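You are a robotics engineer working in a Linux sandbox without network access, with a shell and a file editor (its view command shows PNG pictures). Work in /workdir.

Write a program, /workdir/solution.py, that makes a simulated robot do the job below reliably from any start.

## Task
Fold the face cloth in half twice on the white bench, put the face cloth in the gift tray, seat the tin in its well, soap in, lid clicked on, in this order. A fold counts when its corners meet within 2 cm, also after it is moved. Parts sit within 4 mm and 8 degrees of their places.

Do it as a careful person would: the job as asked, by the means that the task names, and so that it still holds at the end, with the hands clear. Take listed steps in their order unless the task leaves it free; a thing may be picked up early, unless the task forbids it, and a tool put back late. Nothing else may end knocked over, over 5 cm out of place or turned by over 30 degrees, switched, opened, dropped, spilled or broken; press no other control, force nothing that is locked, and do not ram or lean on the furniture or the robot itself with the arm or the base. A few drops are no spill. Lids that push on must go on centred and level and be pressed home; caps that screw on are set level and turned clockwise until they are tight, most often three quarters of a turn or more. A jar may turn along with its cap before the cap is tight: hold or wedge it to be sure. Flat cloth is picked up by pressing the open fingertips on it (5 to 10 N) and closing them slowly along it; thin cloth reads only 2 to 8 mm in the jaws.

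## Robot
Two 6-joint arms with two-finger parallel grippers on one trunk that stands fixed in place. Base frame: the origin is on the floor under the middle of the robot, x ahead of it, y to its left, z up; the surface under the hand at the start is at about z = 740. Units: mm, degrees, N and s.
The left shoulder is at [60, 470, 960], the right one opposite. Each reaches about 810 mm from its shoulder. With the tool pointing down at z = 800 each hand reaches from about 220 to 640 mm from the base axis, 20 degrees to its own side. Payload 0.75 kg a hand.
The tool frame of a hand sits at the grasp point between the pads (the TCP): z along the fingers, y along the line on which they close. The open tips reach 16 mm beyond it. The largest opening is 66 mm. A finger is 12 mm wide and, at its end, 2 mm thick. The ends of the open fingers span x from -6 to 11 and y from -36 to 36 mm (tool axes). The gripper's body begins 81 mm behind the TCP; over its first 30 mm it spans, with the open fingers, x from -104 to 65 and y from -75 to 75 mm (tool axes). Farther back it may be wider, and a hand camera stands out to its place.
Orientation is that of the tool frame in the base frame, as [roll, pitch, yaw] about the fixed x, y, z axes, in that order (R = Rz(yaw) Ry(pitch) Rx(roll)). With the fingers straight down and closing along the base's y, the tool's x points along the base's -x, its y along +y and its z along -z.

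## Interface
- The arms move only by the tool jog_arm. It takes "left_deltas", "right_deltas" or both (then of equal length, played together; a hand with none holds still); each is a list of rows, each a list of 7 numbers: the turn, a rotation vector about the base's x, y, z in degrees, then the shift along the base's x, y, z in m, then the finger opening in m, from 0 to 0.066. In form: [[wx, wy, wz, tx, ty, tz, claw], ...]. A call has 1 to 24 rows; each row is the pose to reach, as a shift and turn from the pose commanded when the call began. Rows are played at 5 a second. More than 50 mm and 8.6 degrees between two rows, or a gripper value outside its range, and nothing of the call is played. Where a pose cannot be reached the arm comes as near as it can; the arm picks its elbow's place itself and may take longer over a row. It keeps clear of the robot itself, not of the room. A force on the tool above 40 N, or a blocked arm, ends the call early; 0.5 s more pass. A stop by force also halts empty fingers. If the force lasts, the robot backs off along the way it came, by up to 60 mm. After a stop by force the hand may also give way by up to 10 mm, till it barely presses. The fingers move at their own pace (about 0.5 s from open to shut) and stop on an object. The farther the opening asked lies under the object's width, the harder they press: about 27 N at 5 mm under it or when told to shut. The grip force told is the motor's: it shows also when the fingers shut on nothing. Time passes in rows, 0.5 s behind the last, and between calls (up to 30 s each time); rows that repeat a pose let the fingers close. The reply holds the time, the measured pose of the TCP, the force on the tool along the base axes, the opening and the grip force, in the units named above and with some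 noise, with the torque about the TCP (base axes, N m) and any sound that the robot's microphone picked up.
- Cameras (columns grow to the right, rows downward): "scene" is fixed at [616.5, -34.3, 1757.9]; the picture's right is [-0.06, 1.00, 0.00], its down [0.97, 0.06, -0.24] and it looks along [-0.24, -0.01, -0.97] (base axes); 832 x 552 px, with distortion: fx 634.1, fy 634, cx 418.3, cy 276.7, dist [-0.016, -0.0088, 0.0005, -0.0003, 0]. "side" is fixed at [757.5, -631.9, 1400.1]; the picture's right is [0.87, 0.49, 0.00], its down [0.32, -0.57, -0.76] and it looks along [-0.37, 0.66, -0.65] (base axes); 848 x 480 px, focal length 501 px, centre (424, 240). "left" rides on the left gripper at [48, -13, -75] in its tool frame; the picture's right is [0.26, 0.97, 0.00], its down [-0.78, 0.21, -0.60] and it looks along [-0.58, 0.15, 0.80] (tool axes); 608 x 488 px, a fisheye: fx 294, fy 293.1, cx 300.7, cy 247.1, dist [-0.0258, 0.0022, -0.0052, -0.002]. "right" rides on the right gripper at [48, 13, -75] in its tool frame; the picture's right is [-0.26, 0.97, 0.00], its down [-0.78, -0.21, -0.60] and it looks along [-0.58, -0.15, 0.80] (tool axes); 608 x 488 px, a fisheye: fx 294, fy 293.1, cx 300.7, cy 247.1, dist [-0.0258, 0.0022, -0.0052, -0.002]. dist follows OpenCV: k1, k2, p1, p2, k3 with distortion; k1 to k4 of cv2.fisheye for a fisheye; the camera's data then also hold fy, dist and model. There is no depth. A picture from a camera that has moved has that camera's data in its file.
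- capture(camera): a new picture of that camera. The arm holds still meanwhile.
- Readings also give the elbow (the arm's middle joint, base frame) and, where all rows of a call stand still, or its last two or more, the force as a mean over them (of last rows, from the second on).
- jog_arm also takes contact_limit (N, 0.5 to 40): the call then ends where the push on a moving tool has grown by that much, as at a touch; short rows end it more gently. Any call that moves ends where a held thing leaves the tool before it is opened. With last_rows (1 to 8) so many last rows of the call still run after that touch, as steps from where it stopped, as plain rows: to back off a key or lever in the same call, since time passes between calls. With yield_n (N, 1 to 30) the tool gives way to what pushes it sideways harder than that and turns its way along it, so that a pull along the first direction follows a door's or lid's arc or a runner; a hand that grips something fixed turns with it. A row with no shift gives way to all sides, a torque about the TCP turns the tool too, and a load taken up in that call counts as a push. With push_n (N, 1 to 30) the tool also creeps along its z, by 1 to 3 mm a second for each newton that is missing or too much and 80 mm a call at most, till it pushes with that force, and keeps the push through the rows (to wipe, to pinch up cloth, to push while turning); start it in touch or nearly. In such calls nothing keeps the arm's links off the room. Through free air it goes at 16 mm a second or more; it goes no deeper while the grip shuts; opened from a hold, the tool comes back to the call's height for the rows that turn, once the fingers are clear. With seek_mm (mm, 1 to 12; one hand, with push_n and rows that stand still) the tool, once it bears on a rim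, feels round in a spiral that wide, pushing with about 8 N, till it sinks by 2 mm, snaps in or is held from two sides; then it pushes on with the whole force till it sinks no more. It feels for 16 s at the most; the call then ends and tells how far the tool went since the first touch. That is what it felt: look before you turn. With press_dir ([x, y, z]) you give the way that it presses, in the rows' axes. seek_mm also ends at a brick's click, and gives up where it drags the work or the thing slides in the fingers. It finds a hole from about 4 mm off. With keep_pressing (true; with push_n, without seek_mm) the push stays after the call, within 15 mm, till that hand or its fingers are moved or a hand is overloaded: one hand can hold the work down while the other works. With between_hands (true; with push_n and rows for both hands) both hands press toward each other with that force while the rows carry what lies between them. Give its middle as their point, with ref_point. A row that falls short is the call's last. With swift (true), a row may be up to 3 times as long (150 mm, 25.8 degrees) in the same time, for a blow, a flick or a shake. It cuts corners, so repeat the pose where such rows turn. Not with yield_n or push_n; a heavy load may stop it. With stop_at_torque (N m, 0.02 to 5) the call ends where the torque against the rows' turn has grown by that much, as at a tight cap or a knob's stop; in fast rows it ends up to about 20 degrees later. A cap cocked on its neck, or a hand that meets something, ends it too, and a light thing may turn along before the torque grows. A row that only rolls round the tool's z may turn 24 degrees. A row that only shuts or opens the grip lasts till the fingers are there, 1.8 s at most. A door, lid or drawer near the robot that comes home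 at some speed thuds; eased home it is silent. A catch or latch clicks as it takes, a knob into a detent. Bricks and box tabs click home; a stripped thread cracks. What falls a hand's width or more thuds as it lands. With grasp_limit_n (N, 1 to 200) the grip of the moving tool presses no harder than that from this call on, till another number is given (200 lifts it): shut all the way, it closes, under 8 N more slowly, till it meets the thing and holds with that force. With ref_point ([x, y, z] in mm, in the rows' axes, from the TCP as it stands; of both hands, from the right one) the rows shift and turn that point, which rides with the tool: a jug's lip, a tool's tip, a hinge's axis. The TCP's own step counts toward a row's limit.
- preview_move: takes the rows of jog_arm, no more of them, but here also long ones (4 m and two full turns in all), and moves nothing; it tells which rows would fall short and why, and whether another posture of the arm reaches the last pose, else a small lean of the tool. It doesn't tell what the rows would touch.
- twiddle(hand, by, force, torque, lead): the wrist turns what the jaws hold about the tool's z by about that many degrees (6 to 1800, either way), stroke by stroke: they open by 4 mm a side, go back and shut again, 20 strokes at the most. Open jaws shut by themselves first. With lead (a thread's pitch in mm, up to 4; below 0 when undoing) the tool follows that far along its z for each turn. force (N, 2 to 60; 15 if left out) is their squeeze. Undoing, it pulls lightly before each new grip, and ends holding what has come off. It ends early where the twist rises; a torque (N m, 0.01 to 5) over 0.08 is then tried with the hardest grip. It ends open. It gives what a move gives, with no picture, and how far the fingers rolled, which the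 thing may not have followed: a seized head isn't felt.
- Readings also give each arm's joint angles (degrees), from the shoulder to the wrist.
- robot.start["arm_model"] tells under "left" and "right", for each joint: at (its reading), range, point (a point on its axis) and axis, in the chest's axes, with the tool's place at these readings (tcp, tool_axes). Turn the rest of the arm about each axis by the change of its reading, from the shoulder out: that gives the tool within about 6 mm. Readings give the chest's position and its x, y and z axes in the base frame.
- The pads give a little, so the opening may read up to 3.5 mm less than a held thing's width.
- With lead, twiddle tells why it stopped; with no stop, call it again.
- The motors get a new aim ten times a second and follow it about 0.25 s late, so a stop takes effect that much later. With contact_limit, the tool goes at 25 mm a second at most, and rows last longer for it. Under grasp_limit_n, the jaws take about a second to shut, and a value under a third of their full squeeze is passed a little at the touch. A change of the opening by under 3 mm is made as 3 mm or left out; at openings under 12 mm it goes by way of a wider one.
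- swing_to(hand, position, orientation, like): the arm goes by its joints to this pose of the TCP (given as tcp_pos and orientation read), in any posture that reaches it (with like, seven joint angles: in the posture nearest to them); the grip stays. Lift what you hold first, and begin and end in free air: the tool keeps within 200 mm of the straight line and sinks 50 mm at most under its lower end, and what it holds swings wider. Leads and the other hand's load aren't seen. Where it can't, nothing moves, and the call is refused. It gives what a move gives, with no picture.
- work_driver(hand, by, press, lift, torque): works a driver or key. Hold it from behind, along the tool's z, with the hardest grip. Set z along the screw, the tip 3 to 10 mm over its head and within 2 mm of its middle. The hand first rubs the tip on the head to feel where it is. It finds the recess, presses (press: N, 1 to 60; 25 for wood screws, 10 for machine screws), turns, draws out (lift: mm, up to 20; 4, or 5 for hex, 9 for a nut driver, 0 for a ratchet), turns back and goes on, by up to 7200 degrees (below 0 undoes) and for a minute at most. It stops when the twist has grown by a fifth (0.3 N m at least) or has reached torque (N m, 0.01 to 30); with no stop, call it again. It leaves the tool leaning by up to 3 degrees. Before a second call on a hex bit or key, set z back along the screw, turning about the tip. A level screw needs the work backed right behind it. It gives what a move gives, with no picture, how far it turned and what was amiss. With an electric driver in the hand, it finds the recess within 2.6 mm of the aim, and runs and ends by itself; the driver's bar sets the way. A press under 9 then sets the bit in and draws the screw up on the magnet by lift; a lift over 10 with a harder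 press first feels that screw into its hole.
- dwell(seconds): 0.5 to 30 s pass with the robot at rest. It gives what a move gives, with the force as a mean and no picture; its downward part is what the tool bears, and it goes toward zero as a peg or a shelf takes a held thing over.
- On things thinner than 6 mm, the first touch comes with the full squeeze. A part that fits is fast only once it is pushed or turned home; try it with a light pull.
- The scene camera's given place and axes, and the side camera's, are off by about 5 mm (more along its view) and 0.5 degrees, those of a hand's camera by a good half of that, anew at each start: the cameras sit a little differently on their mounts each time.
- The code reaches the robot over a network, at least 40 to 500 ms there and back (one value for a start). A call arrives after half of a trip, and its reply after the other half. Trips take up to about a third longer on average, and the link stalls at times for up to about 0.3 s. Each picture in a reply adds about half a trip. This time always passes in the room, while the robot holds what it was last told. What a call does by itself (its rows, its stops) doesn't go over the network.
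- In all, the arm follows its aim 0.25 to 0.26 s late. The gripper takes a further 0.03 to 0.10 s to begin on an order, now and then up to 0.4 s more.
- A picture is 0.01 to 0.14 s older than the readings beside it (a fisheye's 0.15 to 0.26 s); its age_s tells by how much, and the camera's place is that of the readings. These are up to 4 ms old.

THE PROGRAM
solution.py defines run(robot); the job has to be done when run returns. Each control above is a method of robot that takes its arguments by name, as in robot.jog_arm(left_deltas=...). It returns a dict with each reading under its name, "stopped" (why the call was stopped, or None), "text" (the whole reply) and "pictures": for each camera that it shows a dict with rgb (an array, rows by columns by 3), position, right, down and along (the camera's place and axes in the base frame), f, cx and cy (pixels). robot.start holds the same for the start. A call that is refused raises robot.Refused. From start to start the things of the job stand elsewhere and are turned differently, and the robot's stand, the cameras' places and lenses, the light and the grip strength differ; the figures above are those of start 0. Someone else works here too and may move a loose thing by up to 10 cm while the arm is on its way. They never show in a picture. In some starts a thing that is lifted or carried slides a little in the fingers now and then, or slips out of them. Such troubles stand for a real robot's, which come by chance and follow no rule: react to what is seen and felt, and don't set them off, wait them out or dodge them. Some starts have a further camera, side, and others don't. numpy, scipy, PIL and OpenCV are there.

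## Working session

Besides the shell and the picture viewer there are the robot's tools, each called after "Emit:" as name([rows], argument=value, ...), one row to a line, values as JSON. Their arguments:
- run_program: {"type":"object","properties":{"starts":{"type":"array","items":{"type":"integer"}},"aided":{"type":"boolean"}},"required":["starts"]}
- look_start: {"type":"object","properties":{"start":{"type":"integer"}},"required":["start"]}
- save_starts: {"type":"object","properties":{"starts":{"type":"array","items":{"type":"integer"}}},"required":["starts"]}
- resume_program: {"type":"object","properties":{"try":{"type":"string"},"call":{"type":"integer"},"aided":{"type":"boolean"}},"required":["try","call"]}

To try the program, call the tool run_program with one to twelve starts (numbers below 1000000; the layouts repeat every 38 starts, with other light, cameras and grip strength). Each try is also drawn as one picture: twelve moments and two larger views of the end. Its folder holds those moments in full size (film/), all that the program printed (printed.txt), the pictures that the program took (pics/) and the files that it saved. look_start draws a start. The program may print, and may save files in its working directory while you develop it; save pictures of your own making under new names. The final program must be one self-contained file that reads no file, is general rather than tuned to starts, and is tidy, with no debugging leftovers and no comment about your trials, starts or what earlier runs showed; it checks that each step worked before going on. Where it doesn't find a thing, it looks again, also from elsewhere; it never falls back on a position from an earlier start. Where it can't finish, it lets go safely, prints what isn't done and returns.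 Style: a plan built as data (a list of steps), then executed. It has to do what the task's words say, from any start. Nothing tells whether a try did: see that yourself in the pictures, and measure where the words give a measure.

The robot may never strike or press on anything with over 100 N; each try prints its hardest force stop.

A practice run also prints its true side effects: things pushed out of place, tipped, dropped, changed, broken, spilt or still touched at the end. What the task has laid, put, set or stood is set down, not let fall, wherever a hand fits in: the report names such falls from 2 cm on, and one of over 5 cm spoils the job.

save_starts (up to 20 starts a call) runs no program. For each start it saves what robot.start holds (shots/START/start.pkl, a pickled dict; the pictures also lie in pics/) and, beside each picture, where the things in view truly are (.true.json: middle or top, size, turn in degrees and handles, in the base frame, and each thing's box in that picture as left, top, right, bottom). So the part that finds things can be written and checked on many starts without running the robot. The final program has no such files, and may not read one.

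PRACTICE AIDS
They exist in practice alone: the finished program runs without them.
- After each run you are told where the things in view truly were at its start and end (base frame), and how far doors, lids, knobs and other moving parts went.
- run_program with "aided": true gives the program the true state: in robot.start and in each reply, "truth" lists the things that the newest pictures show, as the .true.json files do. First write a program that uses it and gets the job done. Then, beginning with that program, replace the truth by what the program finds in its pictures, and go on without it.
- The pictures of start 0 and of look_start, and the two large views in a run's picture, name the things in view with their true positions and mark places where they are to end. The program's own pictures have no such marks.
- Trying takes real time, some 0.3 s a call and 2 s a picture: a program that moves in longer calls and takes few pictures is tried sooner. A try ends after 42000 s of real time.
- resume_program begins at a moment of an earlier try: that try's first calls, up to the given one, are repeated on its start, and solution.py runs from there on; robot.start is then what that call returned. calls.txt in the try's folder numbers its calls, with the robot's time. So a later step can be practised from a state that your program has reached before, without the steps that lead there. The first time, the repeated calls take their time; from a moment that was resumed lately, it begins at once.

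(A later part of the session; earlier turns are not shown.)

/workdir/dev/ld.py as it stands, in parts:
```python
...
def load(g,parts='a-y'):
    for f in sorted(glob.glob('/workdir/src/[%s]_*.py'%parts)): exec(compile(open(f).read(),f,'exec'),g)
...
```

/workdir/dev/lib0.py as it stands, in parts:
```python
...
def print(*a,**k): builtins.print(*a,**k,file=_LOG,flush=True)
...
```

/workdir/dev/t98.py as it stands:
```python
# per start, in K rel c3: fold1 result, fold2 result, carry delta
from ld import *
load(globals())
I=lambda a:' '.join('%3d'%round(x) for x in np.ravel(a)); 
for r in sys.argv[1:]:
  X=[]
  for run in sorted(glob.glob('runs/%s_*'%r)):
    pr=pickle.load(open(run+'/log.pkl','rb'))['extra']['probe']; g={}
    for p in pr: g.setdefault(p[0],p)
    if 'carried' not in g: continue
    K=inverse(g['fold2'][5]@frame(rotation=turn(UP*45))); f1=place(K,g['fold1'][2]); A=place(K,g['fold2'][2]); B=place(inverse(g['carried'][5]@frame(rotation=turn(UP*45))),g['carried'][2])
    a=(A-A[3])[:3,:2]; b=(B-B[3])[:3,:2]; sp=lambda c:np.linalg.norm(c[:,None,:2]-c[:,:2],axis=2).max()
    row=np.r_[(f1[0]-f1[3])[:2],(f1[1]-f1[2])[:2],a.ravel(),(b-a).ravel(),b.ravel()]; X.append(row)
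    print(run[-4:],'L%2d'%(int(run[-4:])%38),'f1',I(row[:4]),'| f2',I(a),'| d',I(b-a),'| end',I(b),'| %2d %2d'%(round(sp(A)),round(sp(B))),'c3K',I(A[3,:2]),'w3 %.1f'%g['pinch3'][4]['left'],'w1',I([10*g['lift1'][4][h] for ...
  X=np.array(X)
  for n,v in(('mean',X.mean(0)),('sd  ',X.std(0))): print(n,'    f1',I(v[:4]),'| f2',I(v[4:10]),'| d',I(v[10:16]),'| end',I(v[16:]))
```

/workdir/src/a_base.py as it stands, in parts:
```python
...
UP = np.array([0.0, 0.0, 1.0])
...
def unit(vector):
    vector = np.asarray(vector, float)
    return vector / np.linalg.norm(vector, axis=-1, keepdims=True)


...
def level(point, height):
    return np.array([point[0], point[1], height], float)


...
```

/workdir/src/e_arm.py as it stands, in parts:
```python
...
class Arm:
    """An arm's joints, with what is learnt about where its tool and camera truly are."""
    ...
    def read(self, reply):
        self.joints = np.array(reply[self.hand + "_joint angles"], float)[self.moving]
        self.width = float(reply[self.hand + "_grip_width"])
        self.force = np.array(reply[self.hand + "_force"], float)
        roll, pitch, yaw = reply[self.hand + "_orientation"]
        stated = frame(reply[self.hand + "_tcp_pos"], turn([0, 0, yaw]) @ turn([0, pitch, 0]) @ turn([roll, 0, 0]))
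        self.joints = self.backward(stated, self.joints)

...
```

Emit:
run_program(starts=[2242,2243,2244,2245,2249,2250,2252,2259,2260,2262,2263,2279], aided=true)

```text
start 2242: the program ran to its end; ended at 171 s after 84 calls; force stops 0; side effects: none; picture: runs/051_start2242/film.png
truly, at the start (base frame, mm): face cloth middle [528.0, -172.0, 743.0], its own corners [[333.0, -66.0, 743.0], [420.0, -355.0, 743.0], [713.0, -274.0, 743.0], [626.0, 15.0, 743.0]], 100% lying open; white bench top [680.0, 190.0, 740.0], turned -90.0 degrees; gift tray top [572.0, 248.0, 745.0], turned -95.0 degrees; gift tray middle [569.0, 210.0, 754.0], turned -95.0 degrees; soap tin middle [330.0, 313.0, 760.0], turned -129.0 degrees; round soap middle [366.0, 205.0, 758.0], turned 90.0 degrees; soap tin lid middle [318.0, 130.0, 752.0], turned -172.0 degrees; tin board middle [366.0, 205.0, 743.0], turned -90.0 degrees
truly, at the end (base frame, mm): face cloth middle [577.0, 245.0, 759.0], its own corners [[513.0, 329.0, 753.0], [520.0, 326.0, 759.0], [531.0, 325.0, 769.0], [521.0, 321.0, 748.0]], 27% lying open; white bench top [680.0, 190.0, 740.0], turned -90.0 degrees; gift tray top [572.0, 248.0, 745.0], turned -95.0 degrees; gift tray middle [569.0, 210.0, 754.0], turned -95.0 degrees; soap tin middle [330.0, 313.0, 760.0], turned -129.0 degrees; round soap middle [366.0, 205.0, 758.0], turned 90.0 degrees; soap tin lid middle [318.0, 130.0, 752.0], turned -172.0 degrees; folded yellow t-shirt middle [503.0, 556.0, 775.0], turned -89.0 degrees; folded yellow t-shirt middle [520.0, 561.0, 755.0], turned -91.0 degrees; shirt board middle [510.0, 560.0, 743.0], turned -90.0 degrees; tin board middle [366.0, 205.0, 743.0], turned -90.0 degrees
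f14 c18

start 2243: the program ran to its end; ended at 164 s after 83 calls; force stops 0; side effects: none; picture: runs/051_start2243/film.png
truly, at the start (base frame, mm): face cloth middle [504.0, -229.0, 743.0], its own corners [[309.0, -124.0, 743.0], [396.0, -413.0, 743.0], [689.0, -330.0, 743.0], [601.0, -41.0, 743.0]], 100% lying open; white bench top [630.0, 140.0, 740.0], turned -90.0 degrees; gift tray top [532.0, 207.0, 745.0], turned -90.0 degrees; gift tray middle [532.0, 169.0, 754.0], turned -90.0 degrees; soap tin middle [289.0, 269.0, 760.0], turned 101.0 degrees; round soap middle [316.0, 155.0, 758.0], turned 90.0 degrees; soap tin lid middle [293.0, 33.0, 752.0], turned 10.0 degrees; tin board middle [316.0, 155.0, 743.0], turned -90.0 degrees; folded yellow t-shirt middle [454.0, 506.0, 775.0], turned -89.0 degrees; folded yellow t-shirt middle [471.0, 511.0, 755.0], turned -91.0 degrees; shirt board middle [460.0, 510.0, 743.0], turned -90.0 degrees
truly, at the end (base frame, mm): face cloth middle [531.0, 210.0, 762.0], its own corners [[461.0, 269.0, 753.0], [463.0, 272.0, 761.0], [475.0, 274.0, 775.0], [475.0, 261.0, 748.0]], 25% lying open; white bench top [630.0, 140.0, 740.0], turned -90.0 degrees; gift tray top [532.0, 207.0, 745.0], turned -90.0 degrees; gift tray middle [532.0, 169.0, 754.0], turned -90.0 degrees; soap tin middle [289.0, 269.0, 760.0], turned 101.0 degrees; round soap middle [316.0, 155.0, 758.0], turned 90.0 degrees; soap tin lid middle [293.0, 33.0, 752.0], turned 10.0 degrees; folded yellow t-shirt middle [454.0, 506.0, 775.0], turned -89.0 degrees; folded yellow t-shirt middle [471.0, 511.0, 755.0], turned -91.0 degrees; shirt board middle [460.0, 510.0, 743.0], turned -90.0 degrees; tin board middle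 [316.0, 155.0, 743.0], turned -90.0 degrees
f12 c16

start 2244: the program ran to its end; ended at 137 s after 79 calls; force stops 0; side effects: none; picture: runs/051_start2244/film.png
truly, at the start (base frame, mm): face cloth middle [535.0, -55.0, 743.0], its own corners [[354.0, 73.0, 743.0], [406.0, -224.0, 743.0], [706.0, -178.0, 743.0], [654.0, 119.0, 743.0]], 100% lying open; white bench top [680.0, 290.0, 740.0], turned -90.0 degrees; gift tray top [560.0, 337.0, 745.0], turned -95.0 degrees; gift tray middle [557.0, 300.0, 754.0], turned -95.0 degrees; soap tin middle [366.0, 395.0, 760.0], turned 90.0 degrees; round soap middle [366.0, 305.0, 758.0], turned 90.0 degrees; soap tin lid middle [340.0, 192.0, 752.0], turned 126.0 degrees; tin board middle [366.0, 305.0, 743.0], turned -90.0 degrees
truly, at the end (base frame, mm): face cloth middle [560.0, 334.0, 760.0], its own corners [[499.0, 417.0, 752.0], [506.0, 417.0, 758.0], [516.0, 412.0, 769.0], [506.0, 407.0, 748.0]], 27% lying open; white bench top [680.0, 290.0, 740.0], turned -90.0 degrees; gift tray top [560.0, 337.0, 745.0], turned -95.0 degrees; gift tray middle [557.0, 300.0, 754.0], turned -95.0 degrees; soap tin middle [366.0, 395.0, 760.0], turned 90.0 degrees; round soap middle [366.0, 305.0, 758.0], turned 90.0 degrees; soap tin lid middle [340.0, 192.0, 752.0], turned 126.0 degrees; tin board middle [366.0, 305.0, 743.0], turned -90.0 degrees; folded yellow t-shirt middle [504.0, 656.0, 775.0], turned -89.0 degrees; folded yellow t-shirt middle [521.0, 661.0, 755.0], turned -91.0 degrees; shirt board middle [510.0, 660.0, 743.0], turned -90.0 degrees
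f15 c17

start 2245: the program ran to its end; ended at 149 s after 85 calls; force stops 0; side effects: none; picture: runs/051_start2245/film.png
truly, at the start (base frame, mm): face cloth middle [547.0, -192.0, 743.0], its own corners [[358.0, -76.0, 743.0], [430.0, -370.0, 743.0], [726.0, -303.0, 743.0], [654.0, -10.0, 743.0]], 100% lying open; white bench top [680.0, 190.0, 740.0], turned -90.0 degrees; gift tray top [585.0, 233.0, 745.0], turned -105.0 degrees; gift tray middle [575.0, 197.0, 754.0], turned -105.0 degrees; soap tin middle [311.0, 336.0, 758.0], turned 29.0 degrees; round soap middle [366.0, 205.0, 758.0], turned 90.0 degrees; soap tin lid middle [332.0, 109.0, 752.0], turned -157.0 degrees; tin board middle [366.0, 205.0, 743.0], turned -90.0 degrees; folded yellow t-shirt middle [503.0, 556.0, 775.0], turned -89.0 degrees; folded yellow t-shirt middle [520.0, 561.0, 755.0], turned -91.0 degrees; shirt board middle [510.0, 560.0, 743.0], turned -90.0 degrees
truly, at the end (base frame, mm): face cloth middle [589.0, 226.0, 759.0], its own corners [[537.0, 318.0, 753.0], [543.0, 315.0, 760.0], [552.0, 311.0, 772.0], [540.0, 309.0, 748.0]], 27% lying open; white bench top [680.0, 190.0, 740.0], turned -90.0 degrees; gift tray top [585.0, 233.0, 745.0], turned -105.0 degrees; gift tray middle [575.0, 197.0, 754.0], turned -105.0 degrees; soap tin middle [311.0, 336.0, 758.0], turned 29.0 degrees; round soap middle [366.0, 205.0, 758.0], turned 90.0 degrees; soap tin lid middle [332.0, 109.0, 752.0], turned -157.0 degrees; folded yellow t-shirt middle [503.0, 556.0, 775.0], turned -89.0 degrees; folded yellow t-shirt middle [520.0, 561.0, 755.0], turned -91.0 degrees; shirt board middle [510.0, 560.0, 743.0], turned -90.0 degrees; tin board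 middle [366.0, 205.0, 743.0], turned -90.0 degrees
f11 c16

start 2249: the program ran to its end; ended at 209 s after 84 calls; force stops 0; side effects: none; picture: runs/051_start2249/film.png
truly, at the start (base frame, mm): face cloth middle [561.0, -174.0, 743.0], its own corners [[403.0, -19.0, 743.0], [406.0, -321.0, 743.0], [710.0, -323.0, 743.0], [706.0, -21.0, 743.0]], 100% lying open; white bench top [680.0, 190.0, 740.0], turned -90.0 degrees; gift tray top [570.0, 228.0, 745.0], turned -99.0 degrees; gift tray middle [564.0, 191.0, 754.0], turned -99.0 degrees; soap tin middle [363.0, 273.0, 760.0], turned 89.0 degrees; round soap middle [361.0, 183.0, 758.0], turned 89.0 degrees; soap tin lid middle [316.0, 55.0, 750.0], turned -169.0 degrees; tin board middle [361.0, 183.0, 743.0], turned -91.0 degrees; folded yellow t-shirt middle [504.0, 556.0, 775.0], turned -89.0 degrees
truly, at the end (base frame, mm): face cloth middle [571.0, 230.0, 760.0], its own corners [[508.0, 307.0, 751.0], [512.0, 309.0, 757.0], [519.0, 306.0, 770.0], [518.0, 300.0, 748.0]], 26% lying open; white bench top [680.0, 190.0, 740.0], turned -90.0 degrees; gift tray top [570.0, 228.0, 745.0], turned -99.0 degrees; gift tray middle [564.0, 191.0, 754.0], turned -99.0 degrees; soap tin middle [363.0, 273.0, 760.0], turned 89.0 degrees; round soap middle [361.0, 183.0, 758.0], turned 89.0 degrees; soap tin lid middle [316.0, 55.0, 750.0], turned -169.0 degrees; folded yellow t-shirt middle [504.0, 556.0, 775.0], turned -89.0 degrees; folded yellow t-shirt middle [521.0, 561.0, 755.0], turned -91.0 degrees; shirt board middle [510.0, 560.0, 743.0], turned -90.0 degrees; tin board middle [361.0, 183.0, 743.0], turned -91.0 degrees
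f11 c12

start 2250: the program ran to its end; ended at 168 s after 84 calls; force stops 0; side effects: none; picture: runs/051_start2250/film.png
truly, at the start (base frame, mm): face cloth middle [515.0, -216.0, 743.0], its own corners [[352.0, -65.0, 743.0], [365.0, -367.0, 743.0], [668.0, -360.0, 743.0], [656.0, -59.0, 743.0]], 100% lying open; white bench top [680.0, 190.0, 740.0], turned -90.0 degrees; gift tray top [564.0, 229.0, 745.0], turned -83.0 degrees; gift tray middle [569.0, 191.0, 754.0], turned -83.0 degrees; soap tin middle [286.0, 289.0, 756.0], turned -81.0 degrees; round soap middle [351.0, 195.0, 758.0], turned 90.0 degrees; soap tin lid middle [317.0, 109.0, 752.0], turned -119.0 degrees; tin board middle [351.0, 195.0, 743.0], turned -90.0 degrees; folded yellow t-shirt middle [503.0, 556.0, 775.0], turned -89.0 degrees; folded yellow t-shirt middle [520.0, 561.0, 755.0], turned -91.0 degrees; shirt board middle [510.0, 560.0, 743.0], turned -90.0 degrees
truly, at the end (base frame, mm): face cloth middle [566.0, 231.0, 760.0], its own corners [[487.0, 284.0, 751.0], [499.0, 303.0, 753.0], [499.0, 306.0, 765.0], [500.0, 283.0, 748.0]], 27% lying open; white bench top [680.0, 190.0, 740.0], turned -90.0 degrees; gift tray top [564.0, 229.0, 745.0], turned -83.0 degrees; gift tray middle [569.0, 191.0, 754.0], turned -83.0 degrees; soap tin middle [286.0, 289.0, 756.0], turned -81.0 degrees; round soap middle [351.0, 195.0, 758.0], turned 90.0 degrees; soap tin lid middle [317.0, 109.0, 752.0], turned -119.0 degrees; folded yellow t-shirt middle [503.0, 556.0, 775.0], turned -89.0 degrees; folded yellow t-shirt middle [520.0, 561.0, 755.0], turned -91.0 degrees; shirt board middle [510.0, 560.0, 743.0], turned -90.0 degrees; tin board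 middle [351.0, 195.0, 743.0], turned -90.0 degrees
f15 c25

start 2252: the program ran to its end; ended at 201 s after 89 calls; force stops 0; side effects: none; picture: runs/051_start2252/film.png
truly, at the start (base frame, mm): face cloth middle [541.0, -204.0, 743.0], its own corners [[408.0, -27.0, 743.0], [366.0, -326.0, 743.0], [666.0, -374.0, 743.0], [707.0, -75.0, 743.0]], 100% lying open; white bench top [680.0, 190.0, 740.0], turned -90.0 degrees; gift tray top [573.0, 240.0, 745.0], turned -90.0 degrees; gift tray middle [572.0, 203.0, 754.0], turned -90.0 degrees; soap tin middle [324.0, 330.0, 760.0], turned 124.0 degrees; round soap middle [366.0, 205.0, 758.0], turned 90.0 degrees; soap tin lid middle [343.0, 114.0, 752.0], turned -164.0 degrees; tin board middle [366.0, 205.0, 743.0], turned -90.0 degrees
truly, at the end (base frame, mm): face cloth middle [575.0, 235.0, 759.0], its own corners [[509.0, 309.0, 753.0], [514.0, 316.0, 757.0], [527.0, 317.0, 768.0], [513.0, 305.0, 748.0]], 27% lying open; white bench top [680.0, 190.0, 740.0], turned -90.0 degrees; gift tray top [573.0, 240.0, 745.0], turned -90.0 degrees; gift tray middle [572.0, 203.0, 754.0], turned -90.0 degrees; soap tin middle [324.0, 330.0, 760.0], turned 124.0 degrees; round soap middle [366.0, 205.0, 758.0], turned 90.0 degrees; soap tin lid middle [343.0, 114.0, 752.0], turned -164.0 degrees; folded yellow t-shirt middle [503.0, 556.0, 775.0], turned -89.0 degrees; folded yellow t-shirt middle [520.0, 561.0, 755.0], turned -91.0 degrees; shirt board middle [510.0, 560.0, 743.0], turned -90.0 degrees; tin board middle [366.0, 205.0, 743.0], turned -90.0 degrees
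f19 c19

start 2259: the program ran to its end; ended at 180 s after 82 calls; force stops 0; side effects: none; picture: runs/051_start2259/film.png
truly, at the start (base frame, mm): face cloth middle [486.0, -248.0, 743.0], its own corners [[281.0, -165.0, 743.0], [399.0, -442.0, 743.0], [681.0, -328.0, 743.0], [562.0, -51.0, 743.0]], 100% lying open; white bench top [630.0, 140.0, 740.0], turned -90.0 degrees; gift tray top [530.0, 193.0, 745.0], turned -90.0 degrees; gift tray middle [530.0, 156.0, 754.0], turned -90.0 degrees; soap tin middle [291.0, 289.0, 760.0], turned -168.0 degrees; round soap middle [316.0, 155.0, 758.0], turned 90.0 degrees; soap tin lid middle [300.0, 79.0, 752.0], turned -33.0 degrees; tin board middle [316.0, 155.0, 743.0], turned -90.0 degrees
truly, at the end (base frame, mm): face cloth middle [533.0, 189.0, 760.0], its own corners [[461.0, 267.0, 751.0], [468.0, 260.0, 759.0], [480.0, 264.0, 768.0], [464.0, 254.0, 748.0]], 26% lying open; white bench top [630.0, 140.0, 740.0], turned -90.0 degrees; gift tray top [530.0, 193.0, 745.0], turned -90.0 degrees; gift tray middle [530.0, 156.0, 754.0], turned -90.0 degrees; soap tin middle [291.0, 289.0, 760.0], turned -168.0 degrees; round soap middle [316.0, 155.0, 758.0], turned 90.0 degrees; soap tin lid middle [300.0, 79.0, 752.0], turned -33.0 degrees; folded yellow t-shirt middle [454.0, 506.0, 775.0], turned -89.0 degrees; folded yellow t-shirt middle [471.0, 511.0, 755.0], turned -91.0 degrees; shirt board middle [460.0, 510.0, 743.0], turned -90.0 degrees; tin board middle [316.0, 155.0, 743.0], turned -90.0 degrees
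f15 c19

start 2260: the program ran to its end; ended at 160 s after 81 calls; force stops 0; side effects: none; picture: runs/051_start2260/film.png
truly, at the start (base frame, mm): face cloth middle [524.0, -122.0, 743.0], its own corners [[344.0, 7.0, 743.0], [394.0, -291.0, 743.0], [694.0, -246.0, 743.0], [644.0, 51.0, 743.0]], 100% lying open; white bench top [730.0, 290.0, 740.0], turned -90.0 degrees; gift tray top [631.0, 326.0, 745.0], turned -85.0 degrees; gift tray middle [634.0, 289.0, 754.0], turned -85.0 degrees; soap tin middle [392.0, 443.0, 760.0], turned 78.0 degrees; round soap middle [410.0, 316.0, 758.0], turned 91.0 degrees; soap tin lid middle [388.0, 181.0, 751.0], turned 86.0 degrees; tin board middle [410.0, 316.0, 743.0], turned -89.0 degrees
truly, at the end (base frame, mm): face cloth middle [632.0, 322.0, 759.0], its own corners [[561.0, 402.0, 753.0], [563.0, 394.0, 760.0], [576.0, 397.0, 768.0], [569.0, 393.0, 748.0]], 27% lying open; white bench top [730.0, 290.0, 740.0], turned -90.0 degrees; gift tray top [631.0, 326.0, 745.0], turned -85.0 degrees; gift tray middle [634.0, 289.0, 754.0], turned -85.0 degrees; soap tin middle [392.0, 443.0, 760.0], turned 78.0 degrees; round soap middle [410.0, 316.0, 758.0], turned 91.0 degrees; soap tin lid middle [388.0, 181.0, 751.0], turned 86.0 degrees; tin board middle [410.0, 316.0, 743.0], turned -89.0 degrees; folded yellow t-shirt middle [554.0, 656.0, 775.0], turned -89.0 degrees; folded yellow t-shirt middle [571.0, 661.0, 755.0], turned -91.0 degrees; shirt board middle [560.0, 660.0, 743.0], turned -90.0 degrees
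f14 c15

start 2262: the program ran to its end; ended at 174 s after 94 calls; force stops 0; side effects: none; picture: runs/051_start2262/film.png
truly, at the start (base frame, mm): face cloth middle [559.0, -143.0, 743.0], its own corners [[406.0, 17.0, 743.0], [400.0, -285.0, 743.0], [703.0, -296.0, 743.0], [709.0, 5.0, 743.0]], 100% lying open; white bench top [680.0, 190.0, 740.0], turned -90.0 degrees; gift tray top [574.0, 228.0, 745.0], turned -74.0 degrees; gift tray middle [584.0, 192.0, 754.0], turned -74.0 degrees; soap tin middle [312.0, 326.0, 759.0], turned -169.0 degrees; round soap middle [355.0, 215.0, 758.0], turned 87.0 degrees; soap tin lid middle [351.0, 126.0, 752.0], turned 87.0 degrees; tin board middle [355.0, 215.0, 743.0], turned -93.0 degrees
truly, at the end (base frame, mm): face cloth middle [577.0, 226.0, 760.0], its own corners [[488.0, 284.0, 750.0], [496.0, 285.0, 759.0], [510.0, 281.0, 769.0], [504.0, 287.0, 748.0]], 27% lying open; white bench top [680.0, 190.0, 740.0], turned -90.0 degrees; gift tray top [574.0, 228.0, 745.0], turned -74.0 degrees; gift tray middle [584.0, 192.0, 754.0], turned -74.0 degrees; soap tin middle [312.0, 326.0, 759.0], turned -169.0 degrees; round soap middle [355.0, 215.0, 758.0], turned 87.0 degrees; soap tin lid middle [351.0, 126.0, 752.0], turned 87.0 degrees; folded yellow t-shirt middle [504.0, 556.0, 775.0], turned -89.0 degrees; folded yellow t-shirt middle [521.0, 561.0, 755.0], turned -91.0 degrees; shirt board middle [510.0, 560.0, 743.0], turned -90.0 degrees; tin board middle [355.0, 215.0, 743.0], turned -93.0 degrees
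f14 c22

start 2263: the program ran to its end; ended at 159 s after 87 calls; force stops 0; side effects: none; picture: runs/051_start2263/film.png
truly, at the start (base frame, mm): face cloth middle [504.0, -21.0, 743.0], its own corners [[371.0, 157.0, 743.0], [328.0, -142.0, 743.0], [628.0, -191.0, 743.0], [671.0, 108.0, 743.0]], 100% lying open; white bench top [680.0, 340.0, 740.0], turned -90.0 degrees; gift tray top [582.0, 378.0, 745.0], turned -105.0 degrees; gift tray middle [573.0, 342.0, 754.0], turned -105.0 degrees; soap tin middle [313.0, 426.0, 759.0], turned -143.0 degrees; round soap middle [361.0, 349.0, 758.0], turned 91.0 degrees; soap tin lid middle [307.0, 266.0, 751.0], turned -110.0 degrees; tin board middle [361.0, 349.0, 743.0], turned -89.0 degrees; folded yellow t-shirt middle [504.0, 706.0, 775.0], turned -89.0 degrees
truly, at the end (base frame, mm): face cloth middle [587.0, 378.0, 760.0], its own corners [[531.0, 462.0, 753.0], [537.0, 462.0, 759.0], [541.0, 461.0, 769.0], [546.0, 457.0, 748.0]], 26% lying open; white bench top [680.0, 340.0, 740.0], turned -90.0 degrees; gift tray top [582.0, 378.0, 745.0], turned -105.0 degrees; gift tray middle [573.0, 342.0, 754.0], turned -105.0 degrees; soap tin middle [313.0, 426.0, 759.0], turned -143.0 degrees; round soap middle [361.0, 349.0, 758.0], turned 91.0 degrees; soap tin lid middle [307.0, 266.0, 751.0], turned -110.0 degrees; tin board middle [361.0, 349.0, 743.0], turned -89.0 degrees; folded yellow t-shirt middle [504.0, 706.0, 775.0], turned -89.0 degrees; folded yellow t-shirt middle [521.0, 711.0, 755.0], turned -91.0 degrees; shirt board middle [510.0, 710.0, 743.0], turned -90.0 degrees
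f9 c15

start 2279: the program ran to its end; ended at 168 s after 85 calls; force stops 0; side effects: none; picture: runs/051_start2279/film.png
truly, at the start (base frame, mm): face cloth middle [532.0, -252.0, 743.0], its own corners [[369.0, -102.0, 743.0], [382.0, -403.0, 743.0], [686.0, -396.0, 743.0], [672.0, -95.0, 743.0]], 100% lying open; white bench top [680.0, 140.0, 740.0], turned -90.0 degrees; gift tray top [575.0, 181.0, 745.0], turned -97.0 degrees; gift tray middle [571.0, 144.0, 754.0], turned -97.0 degrees; soap tin middle [346.0, 227.0, 760.0], turned 19.0 degrees; round soap middle [366.0, 155.0, 758.0], turned 90.0 degrees; soap tin lid middle [333.0, 16.0, 750.0], turned 111.0 degrees; tin board middle [366.0, 155.0, 743.0], turned -90.0 degrees
truly, at the end (base frame, mm): face cloth middle [574.0, 182.0, 760.0], its own corners [[515.0, 267.0, 752.0], [524.0, 266.0, 759.0], [533.0, 263.0, 768.0], [522.0, 255.0, 748.0]], 27% lying open; white bench top [680.0, 140.0, 740.0], turned -90.0 degrees; gift tray top [575.0, 181.0, 745.0], turned -97.0 degrees; gift tray middle [571.0, 144.0, 754.0], turned -97.0 degrees; soap tin middle [346.0, 227.0, 760.0], turned 19.0 degrees; round soap middle [366.0, 155.0, 758.0], turned 90.0 degrees; soap tin lid middle [333.0, 16.0, 750.0], turned 111.0 degrees; folded yellow t-shirt middle [504.0, 506.0, 775.0], turned -89.0 degrees; folded yellow t-shirt middle [521.0, 511.0, 755.0], turned -91.0 degrees; shirt board middle [510.0, 510.0, 743.0], turned -90.0 degrees; tin board middle [366.0, 155.0, 743.0], turned -90.0 degrees
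f14 c18
```

```bash
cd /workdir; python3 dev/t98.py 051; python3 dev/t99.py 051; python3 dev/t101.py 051
```

```text
2242 L 0 f1  -5  -3  -8   4 | f2  -5  -3  -3   0   9  -2 | d  -5   8   1   4   0   9 | end -10   6  -2   5   9   7 | 14 18 c3K   1   2 w3 10.0 w1  43  42
2243 L 1 f1  -9   1  -9   7 | f2  -8   1  -8  -1   3  -4 | d  -7   4  -6   9  -5  17 | end -15   5 -14   9  -2  13 | 12 16 c3K   2   4 w3 10.2 w1  41  44
2244 L 2 f1  -7  -3 -10   7 | f2  -6  -3  -2   0   9  -4 | d  -3  11  -1  10  -1  12 | end  -9   8  -3  10   8   8 | 15 18 c3K   2   5 w3 9.5 w1  39  39
2245 L 3 f1  -3   4 -10   6 | f2  -3   5   0   7   8   3 | d  -4   2   0   0   2   4 | end  -7   7   0   7  10   7 | 11 17 c3K   0  -3 w3 10.4 w1  44  40
2249 L 7 f1  -9  -7  -9   8 | f2  -8  -5  -9  -4   1  -9 | d  -4   9   1  11  -2  15 | end -12   3  -9   6  -1   6 | 12 12 c3K   6   6 w3 10.5 w1  61  41
2250 L 8 f1  -9  -4 -13   8 | f2  -9  -3  -3  11   1   9 | d  -4   3   1   9  -4  14 | end -13   0  -2  20  -2  23 | 16 25 c3K   1   0 w3 9.1 w1  42  38
2252 L10 f1  -4  -5  -7   4 | f2  -4  -4   0   5  13   5 | d  -1   7  -1   6  -2   9 | end  -5   3  -1  11  11  14 | 20 20 c3K  -1   2 w3 9.5 w1  51  40
2259 L17 f1  -2  -2  -4   3 | f2  -2  -1  -1  -4  13  -3 | d  -3  13   4  11   1  16 | end  -5  12   3   7  14  13 | 15 19 c3K   1   6 w3 10.5 w1  42  41
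2260 L18 f1  -8   0 -10   4 | f2  -6   0  -2  -3   8  -2 | d  -3   8  -4   3  -1   6 | end  -9   8  -6   0   7   5 | 14 16 c3K   2   3 w3 9.2 w1  41  58
2262 L20 f1 -15  -5 -14  11 | f2 -10  -5  -7  -4   3 -12 | d  -6   3  -1   3   3   6 | end -16  -1  -8  -1   5  -7 | 15 22 c3K   2   5 w3 9.5 w1  51  41
2263 L21 f1  -9  -2 -13   9 | f2  -9   0  -4   4   0  -1 | d  -7  -2  -6  -3  -6   3 | end -16  -2 -10   1  -6   2 |  9 16 c3K   3   1 w3 9.7 w1  42  41
2279 L37 f1  -7   0 -11   5 | f2  -8   1  -3   2   6   2 | d  -2   8   2   9   2   9 | end -10   9  -1  11   8  11 | 14 18 c3K   3   1 w3 10.1 w1  39  57
mean     f1  -7  -2 -10   7 | f2  -6  -1  -4   1   6  -2 | d  -4   6  -1   6  -1  10 | end -11   5  -4   7   5   8
sd       f1   3   3   3   2 | f2   2   3   3   5   4   6 | d   2   4   3   4   3   5 | end   4   4   5   6   6   7
2245 L 3 d3   2  -4 d0  -2  -6 d1   2  -5 | c3   2  -2 c2   6   6 | under c3  32  -3   3 | pinch c3   1   0   1 c2 -11   2  33 | down c3   2  -4   0 c2  -3   2  33 z 43 | open c3  33  -4  33 | end c3  16 -10 c2  18   2 lean 2 2
2262 L20 d3   2  -6 d0  -5  -8 d1  -1  -5 | c3  -2   5 c2   9  -2 | under c3  33   6   5 | pinch c3  -2   4  -1 c2 -10  -3  27 | down c3   0   7   2 c2  -1   5  29 z 43 | open c3  30   8  34 | end c3  14   5 c2  22   4 lean 2 1
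2279 L37 d3   5  -8 d0  -2  -4 d1   0   0 | c3   2   3 c2   5   9 | under c3  34   1   3 | pinch c3   2   3   1 c2 -13   1  37 | down c3   2   0  -1 c2  -6   2  35 z 33 | open c3  29   0  21 | end c3  15  -7 c2  13   6 lean 18 18
2260 L18 d3   5  -3 d0  -2   0 d1   0  -4 | c3  -1   4 c2   6   8 | under c3  34   4   5 | pinch c3   0   4   2 c2 -13   2  32 | down c3   1   0   0 c2  -3   3  31 z 42 | open c3  17  -1   3 | end c3  17  -1 c2  18   7 lean 8 7
2263 L21 d3   6   3 d0   3  -4 d1   4  -4 | c3   1   2 c2   2   2 | under c3  31  -3   3 | pinch c3   0   1   0 c2 -14  -4  35 | down c3   1   1  -1 c2  -4  -1  36 z 31 | open c3  29   0  23 | end c3  17   0 c2  11  -3 lean 0 0
2242 L 0 d3   7  -6 d0  -3  -4 d1   4  -3 | c3  -1   2 c2   7   6 | under c3  24   1   3 | pinch c3  -1   3  -2 c2 -14   3  29 | down c3   1   3  -1 c2  -4   7  32 z 42 | open c3  33   1  30 | end c3  16  -4 c2  17   7 lean 2 3
2252 L10 d3   8  -5 d0   2  -1 d1   2  -2 | c3  -2   1 c2   3  14 | under c3  31  -1   4 | pinch c3   0   0  -1 c2 -14   8  32 | down c3   2  -2   1 c2  -3  10  35 z 31 | open c3  29  -2  20 | end c3  16  -7 c2  14  12 lean 6 5
2244 L 2 d3   9  -8 d0  -1  -3 d1   1  -2 | c3  -2   5 c2   7   9 | under c3  31   5   5 | pinch c3  -2   6   1 c2 -13   9  31 | down c3   1   1   2 c2  -3   9  32 z 29 | open c3  29   3  22 | end c3  17  -4 c2  17   7 lean 0 0
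2259 L17 d3  10 -12 d0  -1  -5 d1   6  -1 | c3  -3   5 c2   8  12 | under c3  34   4   4 | pinch c3  -1   6   1 c2 -13   6  33 | down c3   1  -1  -1 c2  -3   3  32 z 42 | open c3  18 -17   3 | end c3  17 -18 c2  18   1 lean 17 18
2249 L 7 d3  12  -9 d0   3  -6 d1   5  -1 | c3   0   8 c2   7   2 | under c3  30   1   4 | pinch c3   1   4   2 c2 -12   1  36 | down c3   1   0   0 c2  -4  -1  36 z 42 | open c3  31   0  32 | end c3  17 -10 c2  12  -7 lean 7 7
2250 L 8 d3  12  -7 d0   7  -8 d1   7  -1 | c3   1   1 c2  -4   8 | under c3  31  -4   3 | pinch c3   1  -1   1 c2 -18  11  42 | down c3   1  -2   0 c2  -8  14  44 z 32 | open c3  26  -5  20 | end c3  21  -8 c2   3   6 lean 2 2
2243 L 1 d3  16  -8 d0   8 -11 d1   5  -6 | c3  -2   4 c2   3   3 | under c3  31   1   4 | pinch c3  -3   2   0 c2 -15  -1  33 | down c3   0  -2   1 c2  -6   1  34 z 32 | open c3  26  -4  21 | end c3  28 -14 c2  17  -6 lean 16 16
2242 start 101   4  12 hang   9  14 -61 down 112   8  20 tip  56   1  43 end 109   8  14 in tray   2   4 -68 -59
2243 start  96   4  13 hang   7  16 -57 down 104   5  19 tip  52   1  33 end 102   4  17 in tray  -3  -2 -54 -58
2244 start 101   8  12 hang  10  16 -57 down 108   7  18 tip  52   0  30 end 107   7  15 in tray   3   0 -64 -62
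2245 start 101   5  13 hang   8  17 -57 down 113   8  20 tip  56   1  43 end 111   8  14 in tray   6   6 -62 -63
2249 start 100   5  13 hang   8  19 -52 down 106   8  21 tip  56   1  43 end 103   8  15 in tray  -2   0 -62 -64
2250 start  96   4  13 hang  11  12 -49 down 106   8  19 tip  52   1  33 end 104   7  15 in tray  -3   1 -62 -58
2252 start  98   5  12 hang  11  13 -59 down 111   7  17 tip  52   1  31 end 109   5  14 in tray   5   2 -63 -61
2259 start 100   9  13 hang   8  22 -53 down 112   5  22 tip  56   1  43 end 110   3  15 in tray   4   2 -59 -68
2260 start 101   3  12 hang  10  12 -58 down 114   2  19 tip  56   1  42 end 112   3  14 in tray   4   1 -71 -57
2262 start  99   1  12 hang  13  10 -59 down 111   4  21 tip  56   1  43 end 109   4  15 in tray   3   2 -76 -51
2263 start  99   4  13 hang  11  15 -54 down 107  12  18 tip  52   1  31 end 105  11  15 in tray  -1   4 -67 -55
2279 start 101   6  13 hang  11  15 -52 down 106   4  19 tip  52   1  34 end 104   4  15 in tray  -1  -2 -67 -62
```

```bash
cd /workdir; cat > dev/t103.py <<'E'
# error budget of fold 2 (K frame)
from ld import *
load(globals())
I=lambda a:' '.join('%5.1f'%x for x in np.ravel(a)); ALL=[]
names='res pre goal ctl mech c3slide | c1-c2 c0-c3 | gripdist rot_before rot_after width strip_shift'
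for r in sys.argv[2:]:
  X=[]
  for run in sorted(glob.glob('runs/%s_*'%r)):
    d=pickle.load(open(run+'/log.pkl','rb')); pr=d['extra']['probe']; g={}
    for p in pr: g.setdefault(p[0],p)
    if 'fold2' not in g: continue
    f=g['fold1'][2]; est=g['fold1'][5]; ac=unit(level(est[3]-est[2],0)); ah=np.cross(ac,UP); K=np.array([-ac,ah])
    # tips after the pinch
    arm=Arm('right',{**d['start'],'pictures':d['start']['pictures']}); arm.offsets,arm.shift=d['cal']['right'][:2]
    n=g['lift2'][1]; k=n-2
    while 'push_n' not in d['log'][k][1]: k-=1
    arm.read(d['log'][k][2]); tp=arm.tips
    def cloth(k):
        tr=d['log'][k][2].get('truth'); tr=tr['things'] if isinstance(tr,dict) else tr
        return [np.array(t['own_corners']) for t in tr if t['name']=='face cloth'][0]
    ref=g['lift2'][2]; last=cloth(n-1); off=ref.mean(0)-last.mean(0); order=[np.argmin(np.linalg.norm(last+off-c,axis=1)) for c in ref]; cp=cloth(k)[order]+off
    dn=g['down2']; td=dn[3]['right']; e=g['fold2'][2]; goal,gap=[p for p in pr if p[0]=='aim2'][-1][5]
    res=K@(e[2]-e[3]); pre=K@(f[2]-est[2]); gl=K@(goal-dn[2][3]); ctl=-K@gap; slide=K@(dn[2][3]-e[3])
    mech=K@(e[2]-td); mech[1]-=(K@(f[2]-tp))[1]
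    row=np.r_[res,pre,gl,ctl,mech,slide,K@(f[1]-f[2]),K@(f[0]-f[3]),K@(f[2]-tp),K@(cp[2]-f[2]),K@(cp[3]-f[3]),K@(dn[2][3]-f[3]),dn[4]['right'],np.linalg.norm(est[3]-est[2])-302,K@(dn[2][2]-td),dn[2][2][2]-740,K@(e[1]-e[2])]
    X.append(row)
    if sys.argv[1]=='v': print(run[-4:],' '.join('%3d'%round(x) for x in row))
  X=np.array(X); ALL.append(X)
N='resx resy prex prey goalx goaly ctlx ctly mechx mechy slidx slidy c12x c12y c03x c03y gripx gripy pin2x pin2y pin3x pin3y dn3x dn3y width stag wingx wingy wingz e12x e12y'.split()
Z=np.vstack([x-x.mean(0) for x in ALL]); pickle.dump((N,ALL),open('/tmp/f2.pkl','wb'))
for i,n in enumerate(N): print('%-6s'%n,'means',I([x[:,i].mean() for x in ALL]),' sd %4.1f'%Z[:,i].std(),' r(x) %5.2f r(y) %5.2f  r(mechx) %5.2f r(mechy) %5.2f'%tuple(np.corrcoef(Z[:,i],Z[:,j])[0,1] for j in(0,1,8,9)))
E
python3 dev/t103.py q 046 047 048 049 050 051
```

```text
resx   means   6.9   4.4   3.1   9.2   2.7   6.1  sd  4.7  r(x)  1.00 r(y)  0.58  r(mechx)  0.85 r(mechy)  0.31
resy   means  -2.4  -3.7  -4.8  -4.7 -11.8  -1.6  sd  4.6  r(x)  0.58 r(y)  1.00  r(mechx)  0.40 r(mechy)  0.43
prex   means   1.6   1.7   1.8   1.1   0.9   2.4  sd  1.6  r(x)  0.10 r(y)  0.20  r(mechx)  0.24 r(mechy)  0.17
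prey   means   1.6   2.9   1.7   1.1   0.1  -0.5  sd  3.8  r(x)  0.37 r(y)  0.46  r(mechx)  0.40 r(mechy) -0.27
goalx  means  -1.5  -0.8  -1.8   0.6  -1.4  -1.8  sd  2.5  r(x)  0.59 r(y)  0.49  r(mechx)  0.35 r(mechy)  0.40
goaly  means   2.0   1.0   1.7   1.8  -0.5  -0.2  sd  2.6  r(x)  0.26 r(y)  0.60  r(mechx)  0.02 r(mechy)  0.40
ctlx   means   0.6  -0.4   0.8  -1.2   0.9   0.7  sd  1.4  r(x)  0.16 r(y)  0.20  r(mechx) -0.10 r(mechy) -0.29
ctly   means   0.1   0.9   1.1  -1.0   0.3   0.6  sd  1.7  r(x) -0.23 r(y)  0.00  r(mechx) -0.36 r(mechy) -0.45
mechx  means -38.2 -37.3 -40.2 -34.8 -38.7 -35.9  sd  5.3  r(x)  0.85 r(y)  0.40  r(mechx)  1.00 r(mechy)  0.28
mechy  means  -2.8  -3.9  -4.7  -1.9  -3.8  -2.1  sd  2.7  r(x)  0.31 r(y)  0.43  r(mechx)  0.28 r(mechy)  1.00
slidx  means  -0.1  -0.9  -0.1  -1.2  -0.4  -0.5  sd  0.9  r(x) -0.08 r(y)  0.03  r(mechx) -0.32 r(mechy)  0.00
slidy  means   0.1  -0.1   0.0  -0.3   0.1   0.0  sd  0.6  r(x)  0.15 r(y)  0.14  r(mechx)  0.24 r(mechy) -0.10
c12x   means  -7.8  -8.6  -8.4  -8.3  -8.2  -9.5  sd  3.2  r(x)  0.55 r(y)  0.29  r(mechx)  0.59 r(mechy)  0.14
c12y   means   2.0   0.5   1.9   2.8   4.7   6.7  sd  2.9  r(x) -0.51 r(y) -0.47  r(mechx) -0.53 r(mechy)  0.06
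c03x   means  -6.7  -6.2  -6.4  -6.4  -6.0  -7.3  sd  3.4  r(x)  0.68 r(y)  0.48  r(mechx)  0.77 r(mechy)  0.21
c03y   means   1.2  -0.6   0.3  -0.7  -4.2  -1.9  sd  3.1  r(x)  0.44 r(y)  0.47  r(mechx)  0.46 r(mechy)  0.27
gripx  means  23.4  23.7  23.6  24.6  24.9  25.3  sd  2.2  r(x)  0.09 r(y) -0.32  r(mechx)  0.08 r(mechy) -0.04
gripy  means  74.6  76.0  74.8  77.9  77.5  77.6  sd  3.7  r(x)  0.27 r(y)  0.32  r(mechx)  0.31 r(mechy) -0.33
pin2x  means  12.4  10.7  12.2  11.1  12.2  11.9  sd  1.7  r(x) -0.51 r(y) -0.20  r(mechx) -0.38 r(mechy) -0.19
pin2y  means -13.8 -13.8 -14.1 -14.4 -14.3 -14.3  sd  1.5  r(x)  0.16 r(y)  0.33  r(mechx)  0.16 r(mechy)  0.09
pin3x  means  16.6  16.4  17.3  15.7  15.5  15.4  sd  1.6  r(x) -0.45 r(y) -0.24  r(mechx) -0.26 r(mechy) -0.10
pin3y  means   1.6   1.2   1.5   1.4   0.7   1.2  sd  0.9  r(x)  0.26 r(y)  0.15  r(mechx)  0.26 r(mechy)  0.16
dn3x   means  16.6  16.7  17.5  16.7  16.1  16.3  sd  2.0  r(x) -0.48 r(y) -0.37  r(mechx) -0.32 r(mechy) -0.06
dn3y   means   1.5   0.7   0.9   1.5   0.9   1.3  sd  1.1  r(x)  0.30 r(y)  0.10  r(mechx)  0.40 r(mechy)  0.19
width  means   6.1   6.3   6.3   6.3   6.2   6.3  sd  0.3  r(x)  0.15 r(y) -0.11  r(mechx)  0.15 r(mechy) -0.12
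stag   means   4.0   3.8   4.9   5.6   4.6   4.4  sd  4.0  r(x) -0.60 r(y) -0.42  r(mechx) -0.72 r(mechy) -0.28
wingx  means  20.7  16.8  21.3  22.7  28.1  26.5  sd  6.6  r(x) -0.22 r(y) -0.28  r(mechx) -0.13 r(mechy)  0.16
wingy  means  62.3  59.4  60.9  62.7  62.8  63.7  sd  5.4  r(x)  0.13 r(y)  0.22  r(mechx)  0.01 r(mechy) -0.26
wingz  means  47.3  50.2  45.8  51.0  45.2  45.7  sd  7.8  r(x)  0.44 r(y)  0.39  r(mechx)  0.51 r(mechy)  0.18
e12x   means -11.1  -9.6 -10.6 -12.1 -10.9  -9.6  sd  3.0  r(x) -0.65 r(y) -0.17  r(mechx) -0.64 r(mechy) -0.28
e12y   means  -1.2  -1.6  -0.9  -1.1   0.1   2.8  sd  2.8  r(x) -0.46 r(y) -0.47  r(mechx) -0.46 r(mechy) -0.04
```

```bash
cd /workdir; cat dev/ld.py; ls runs/046_start2052/pics | head -50 | tr '\n' ' '; grep -n "def search" -A22 src/f_cal.py
```

```text
import glob,pickle,json,sys,time
import numpy as np
np.set_printoptions(precision=2,suppress=True,linewidth=200)
def load(g,parts='a-y'):
    for f in sorted(glob.glob('/workdir/src/[%s]_*.py'%parts)): exec(compile(open(f).read(),f,'exec'),g)
def start(i): return pickle.load(open(f'/workdir/shots/{i}/start.pkl','rb'))
def truth(i):
    out={}
    for c in('scene','left','right','side'):
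        for t in json.load(open(f'/workdir/shots/{i}/pics/000_{c}.true.json'))['things']:
            if 'centre' in t or t['name']=='white bench': out.setdefault(t['name'],t)
    return out
def grid(ims,cols,w,name='a'):
    import cv2
    ims=[cv2.resize(np.ascontiguousarray(i),(w,int(i.shape[0]*w/i.shape[1])),interpolation=cv2.INTER_AREA if w<i.shape[1] else cv2.INTER_CUBIC) for i in ims]; rows=[]
    for k in range(0,len(ims),cols):
        r=ims[k:k+cols]; h=max(i.shape[0] for i in r)
        rows.append(np.hstack([np.pad(i,((0,h-i.shape[0]),(0,0),(0,0))) for i in r]+[np.zeros((h,w,3),np.uint8)]*(cols-len(r))))
    cv2.imwrite(f'/workdir/dev/img/{name}.png',np.vstack(rows)[:,:,::-1])
def draw(v,sets,scale=1,crop=None,mask=True):
    import cv2
    im=v.rgb.copy()
    if mask: im[v.clear==0]=im[v.clear==0]*0.6+[70,0,70]
    im=cv2.resize(im.astype(np.uint8),None,fx=scale,fy=scale,interpolation=cv2.INTER_CUBIC)
    for P,col in sets:
        for p in v.project(P).reshape(-1,3-1): cv2.circle(im,(int(round((p[0]+.5)*scale-.5)),int(round((p[1]+.5)*scale-.5))),1,col,-1)
    if crop is not None:
        c=v.project(crop[0])*scale; r=crop[1]*scale; im=np.pad(im,((r,r),(r,r),(0,0))); im=im[int(c[1]):int(c[1])+2*r,int(c[0]):int(c[0])+2*r]
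    return im
class Replay:
    class Refused(Exception): pass
    def __init__(s,run):
        import cv2,re
        s.dir='/workdir/runs/'+run; s.d=pickle.load(open(s.dir+'/log.pkl','rb')); s.log=s.d['log']; s.n=0
        s.start=s.d.get('start') or start(int(re.search(r'start(\d+)',run).group(1)))
        for c,p in s.start['pictures'].items():
            if 'rgb' not in p: p['rgb']=s.rgb(0,c) 
    def rgb(s,n,c):
        import cv2
        fs=[f for f in sorted(glob.glob(s.dir+'/pics/*.png')) if '/000_' not in f]
        f=fs[s.captures().index(n)] if n else f'{s.dir}/pics/000_{c}.png'; assert c in f.split('/')[-1]
        return cv2.imread(f)[:,:,::-1].copy() if __import__('os').path.exists(f) else np.zeros((8,8,3),np.uint8)
    def reply(s,n):
        r=dict(s.log[n-1][2]); r['pictures']={c:{**p,'rgb':s.rgb(n,c)} for c,p in r.get('pictures',{}).items()}; return r
    def __getattr__(s,name):
        def call(**k):
            s.n+=1; assert s.log[s.n-1][0]==name,(s.n,name,s.log[s.n-1][0]); return s.reply(s.n)
        return call
    def truth(s,n):
        out={}
        for r in [s.start]+[e[2] for e in s.log[:n]]:
            tr=r.get('truth')
            if isinstance(tr,dict): tr=tr['things']
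            for t in tr or []:
                if 'centre' in t or t['name']=='white bench': out[t['name']]=t
        return out
    def captures(s,cam=None): return [i+1 for i,e in enumerate(s.log) if e[0]=='capture' and cam in (None,e[1]['camera'])]
    def view(s,G,n):
        """calibrated view of call n, and the rig at that time"""
        rig=G['Rig'](s); rig.fixed=s.d['fixed']
        for h,a in rig.arms.items(): a.offsets,a.shift,a.mount=s.d['cal'][h]
        for e in s.log[:n][::-1]:
            if 'time' in e[2]:
                for a in rig.arms.values(): a.read(e[2])
                break
        s.n=n-1; return rig.look(s.log[n-1][1]['camera']),rig
def scatter(x,y,c=None,title='',w=300,h=240,lines=False):
    import cv2
    im=np.full((h,w,3),255,np.uint8); x,y=np.asarray(x,float),np.asarray(y,float)
    lo=np.array([x.min(),y.min()]); hi=np.array([x.max(),y.max()]); sp=np.maximum(hi-lo,1e-6)
    f=lambda a,b:(int(10+(a-lo[0])/sp[0]*(w-20)),int(h-22-(b-lo[1])/sp[1]*(h-44)))
    cv2.line(im,f(lo[0],0),f(hi[0],0),(200,200,200)); cv2.line(im,f(0,lo[1]),f(0,hi[1]),(200,200,200))
    for i in range(len(x)):
        u=0 if c is None else float(np.clip(c[i],-1,1)); cv2.circle(im,f(x[i],y[i]),2,(int(120+135*u),int(120-120*abs(u)),int(120-135*u)) if abs(u)<.88 else ((255,0,0) if u>0 else (0,0,255)),-1)
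    cv2.putText(im,'%s y %.2f..%.2f'%(title,lo[1],hi[1]),(4,13),0,.42,(0,0,0)); cv2.putText(im,'x %.2f..%.2f'%(lo[0],hi[0]),(4,h-5),0,.42,(0,0,0)); cv2.rectangle(im,(0,0),(w-1,h-1),(0,0,0)); return im
000_left.json 000_left.png 000_right.json 000_right.png 000_scene.json 000_scene.png 000_side.json 000_side.png 002_scene.json 002_scene.png 004_left.json 004_left.png 007_left.json 007_left.png 009_left.json 009_left.png 012_scene.json 012_scene.png 013_scene.json 013_scene.png 015_right.json 015_right.png 018_right.json 018_right.png 020_right.json 020_right.png 023_scene.json 023_scene.png 029_scene.json 029_scene.png 041_scene.json 041_scene.png 045_left.json 045_left.png 046_right.json 046_right.png 051_scene.json 051_scene.png 052_scene.json 052_scene.png 056_scene.json 056_scene.png 064_left.json 064_left.png 066_left.json 066_left.png 067_left.json 067_left.png 073_scene.json 073_scene.png 62:    def search(self, name, locate):
63-        for view in self.overviews():
64-            found = locate(view)
65-            if found is not None:
66-                return found
67-        raise Trouble("the %s was not found" % name)
68-
69-
70-def update_tray(job, scene):
71-    """Finds the tray anew where arm and cloth leave it in sight, and returns by how much it has moved."""
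72-    covered = (scene.teal > 0.1) | ((scene.light < 0.4) & (scene.warm < 0.1))
73-    covered = cv2.dilate(cv2.morphologyEx(covered.astype(np.uint8), cv2.MORPH_OPEN, np.ones((4, 4))), np.ones((5, 5)))
74-    view, before = scene.posed(scene.pose), job.tray
75-    view.clear = scene.clear * (1 - covered)
76-    fit = find_tray(view, [15, 15, 0.5, 0.1, 0.1, 5], azimuth_of(job.tray[:3, 0]))
77-    if fit:
78-        job.tray = upright(fit.pose)
79-    return np.linalg.norm(step_between(before, job.tray))
80-
81-
82-def over_tray(job, point, margin=0.0):
83-    return np.all(np.abs(place(inverse(job.tray), point)[:2]) < np.add(TRAY_HALF, margin))
84-
```

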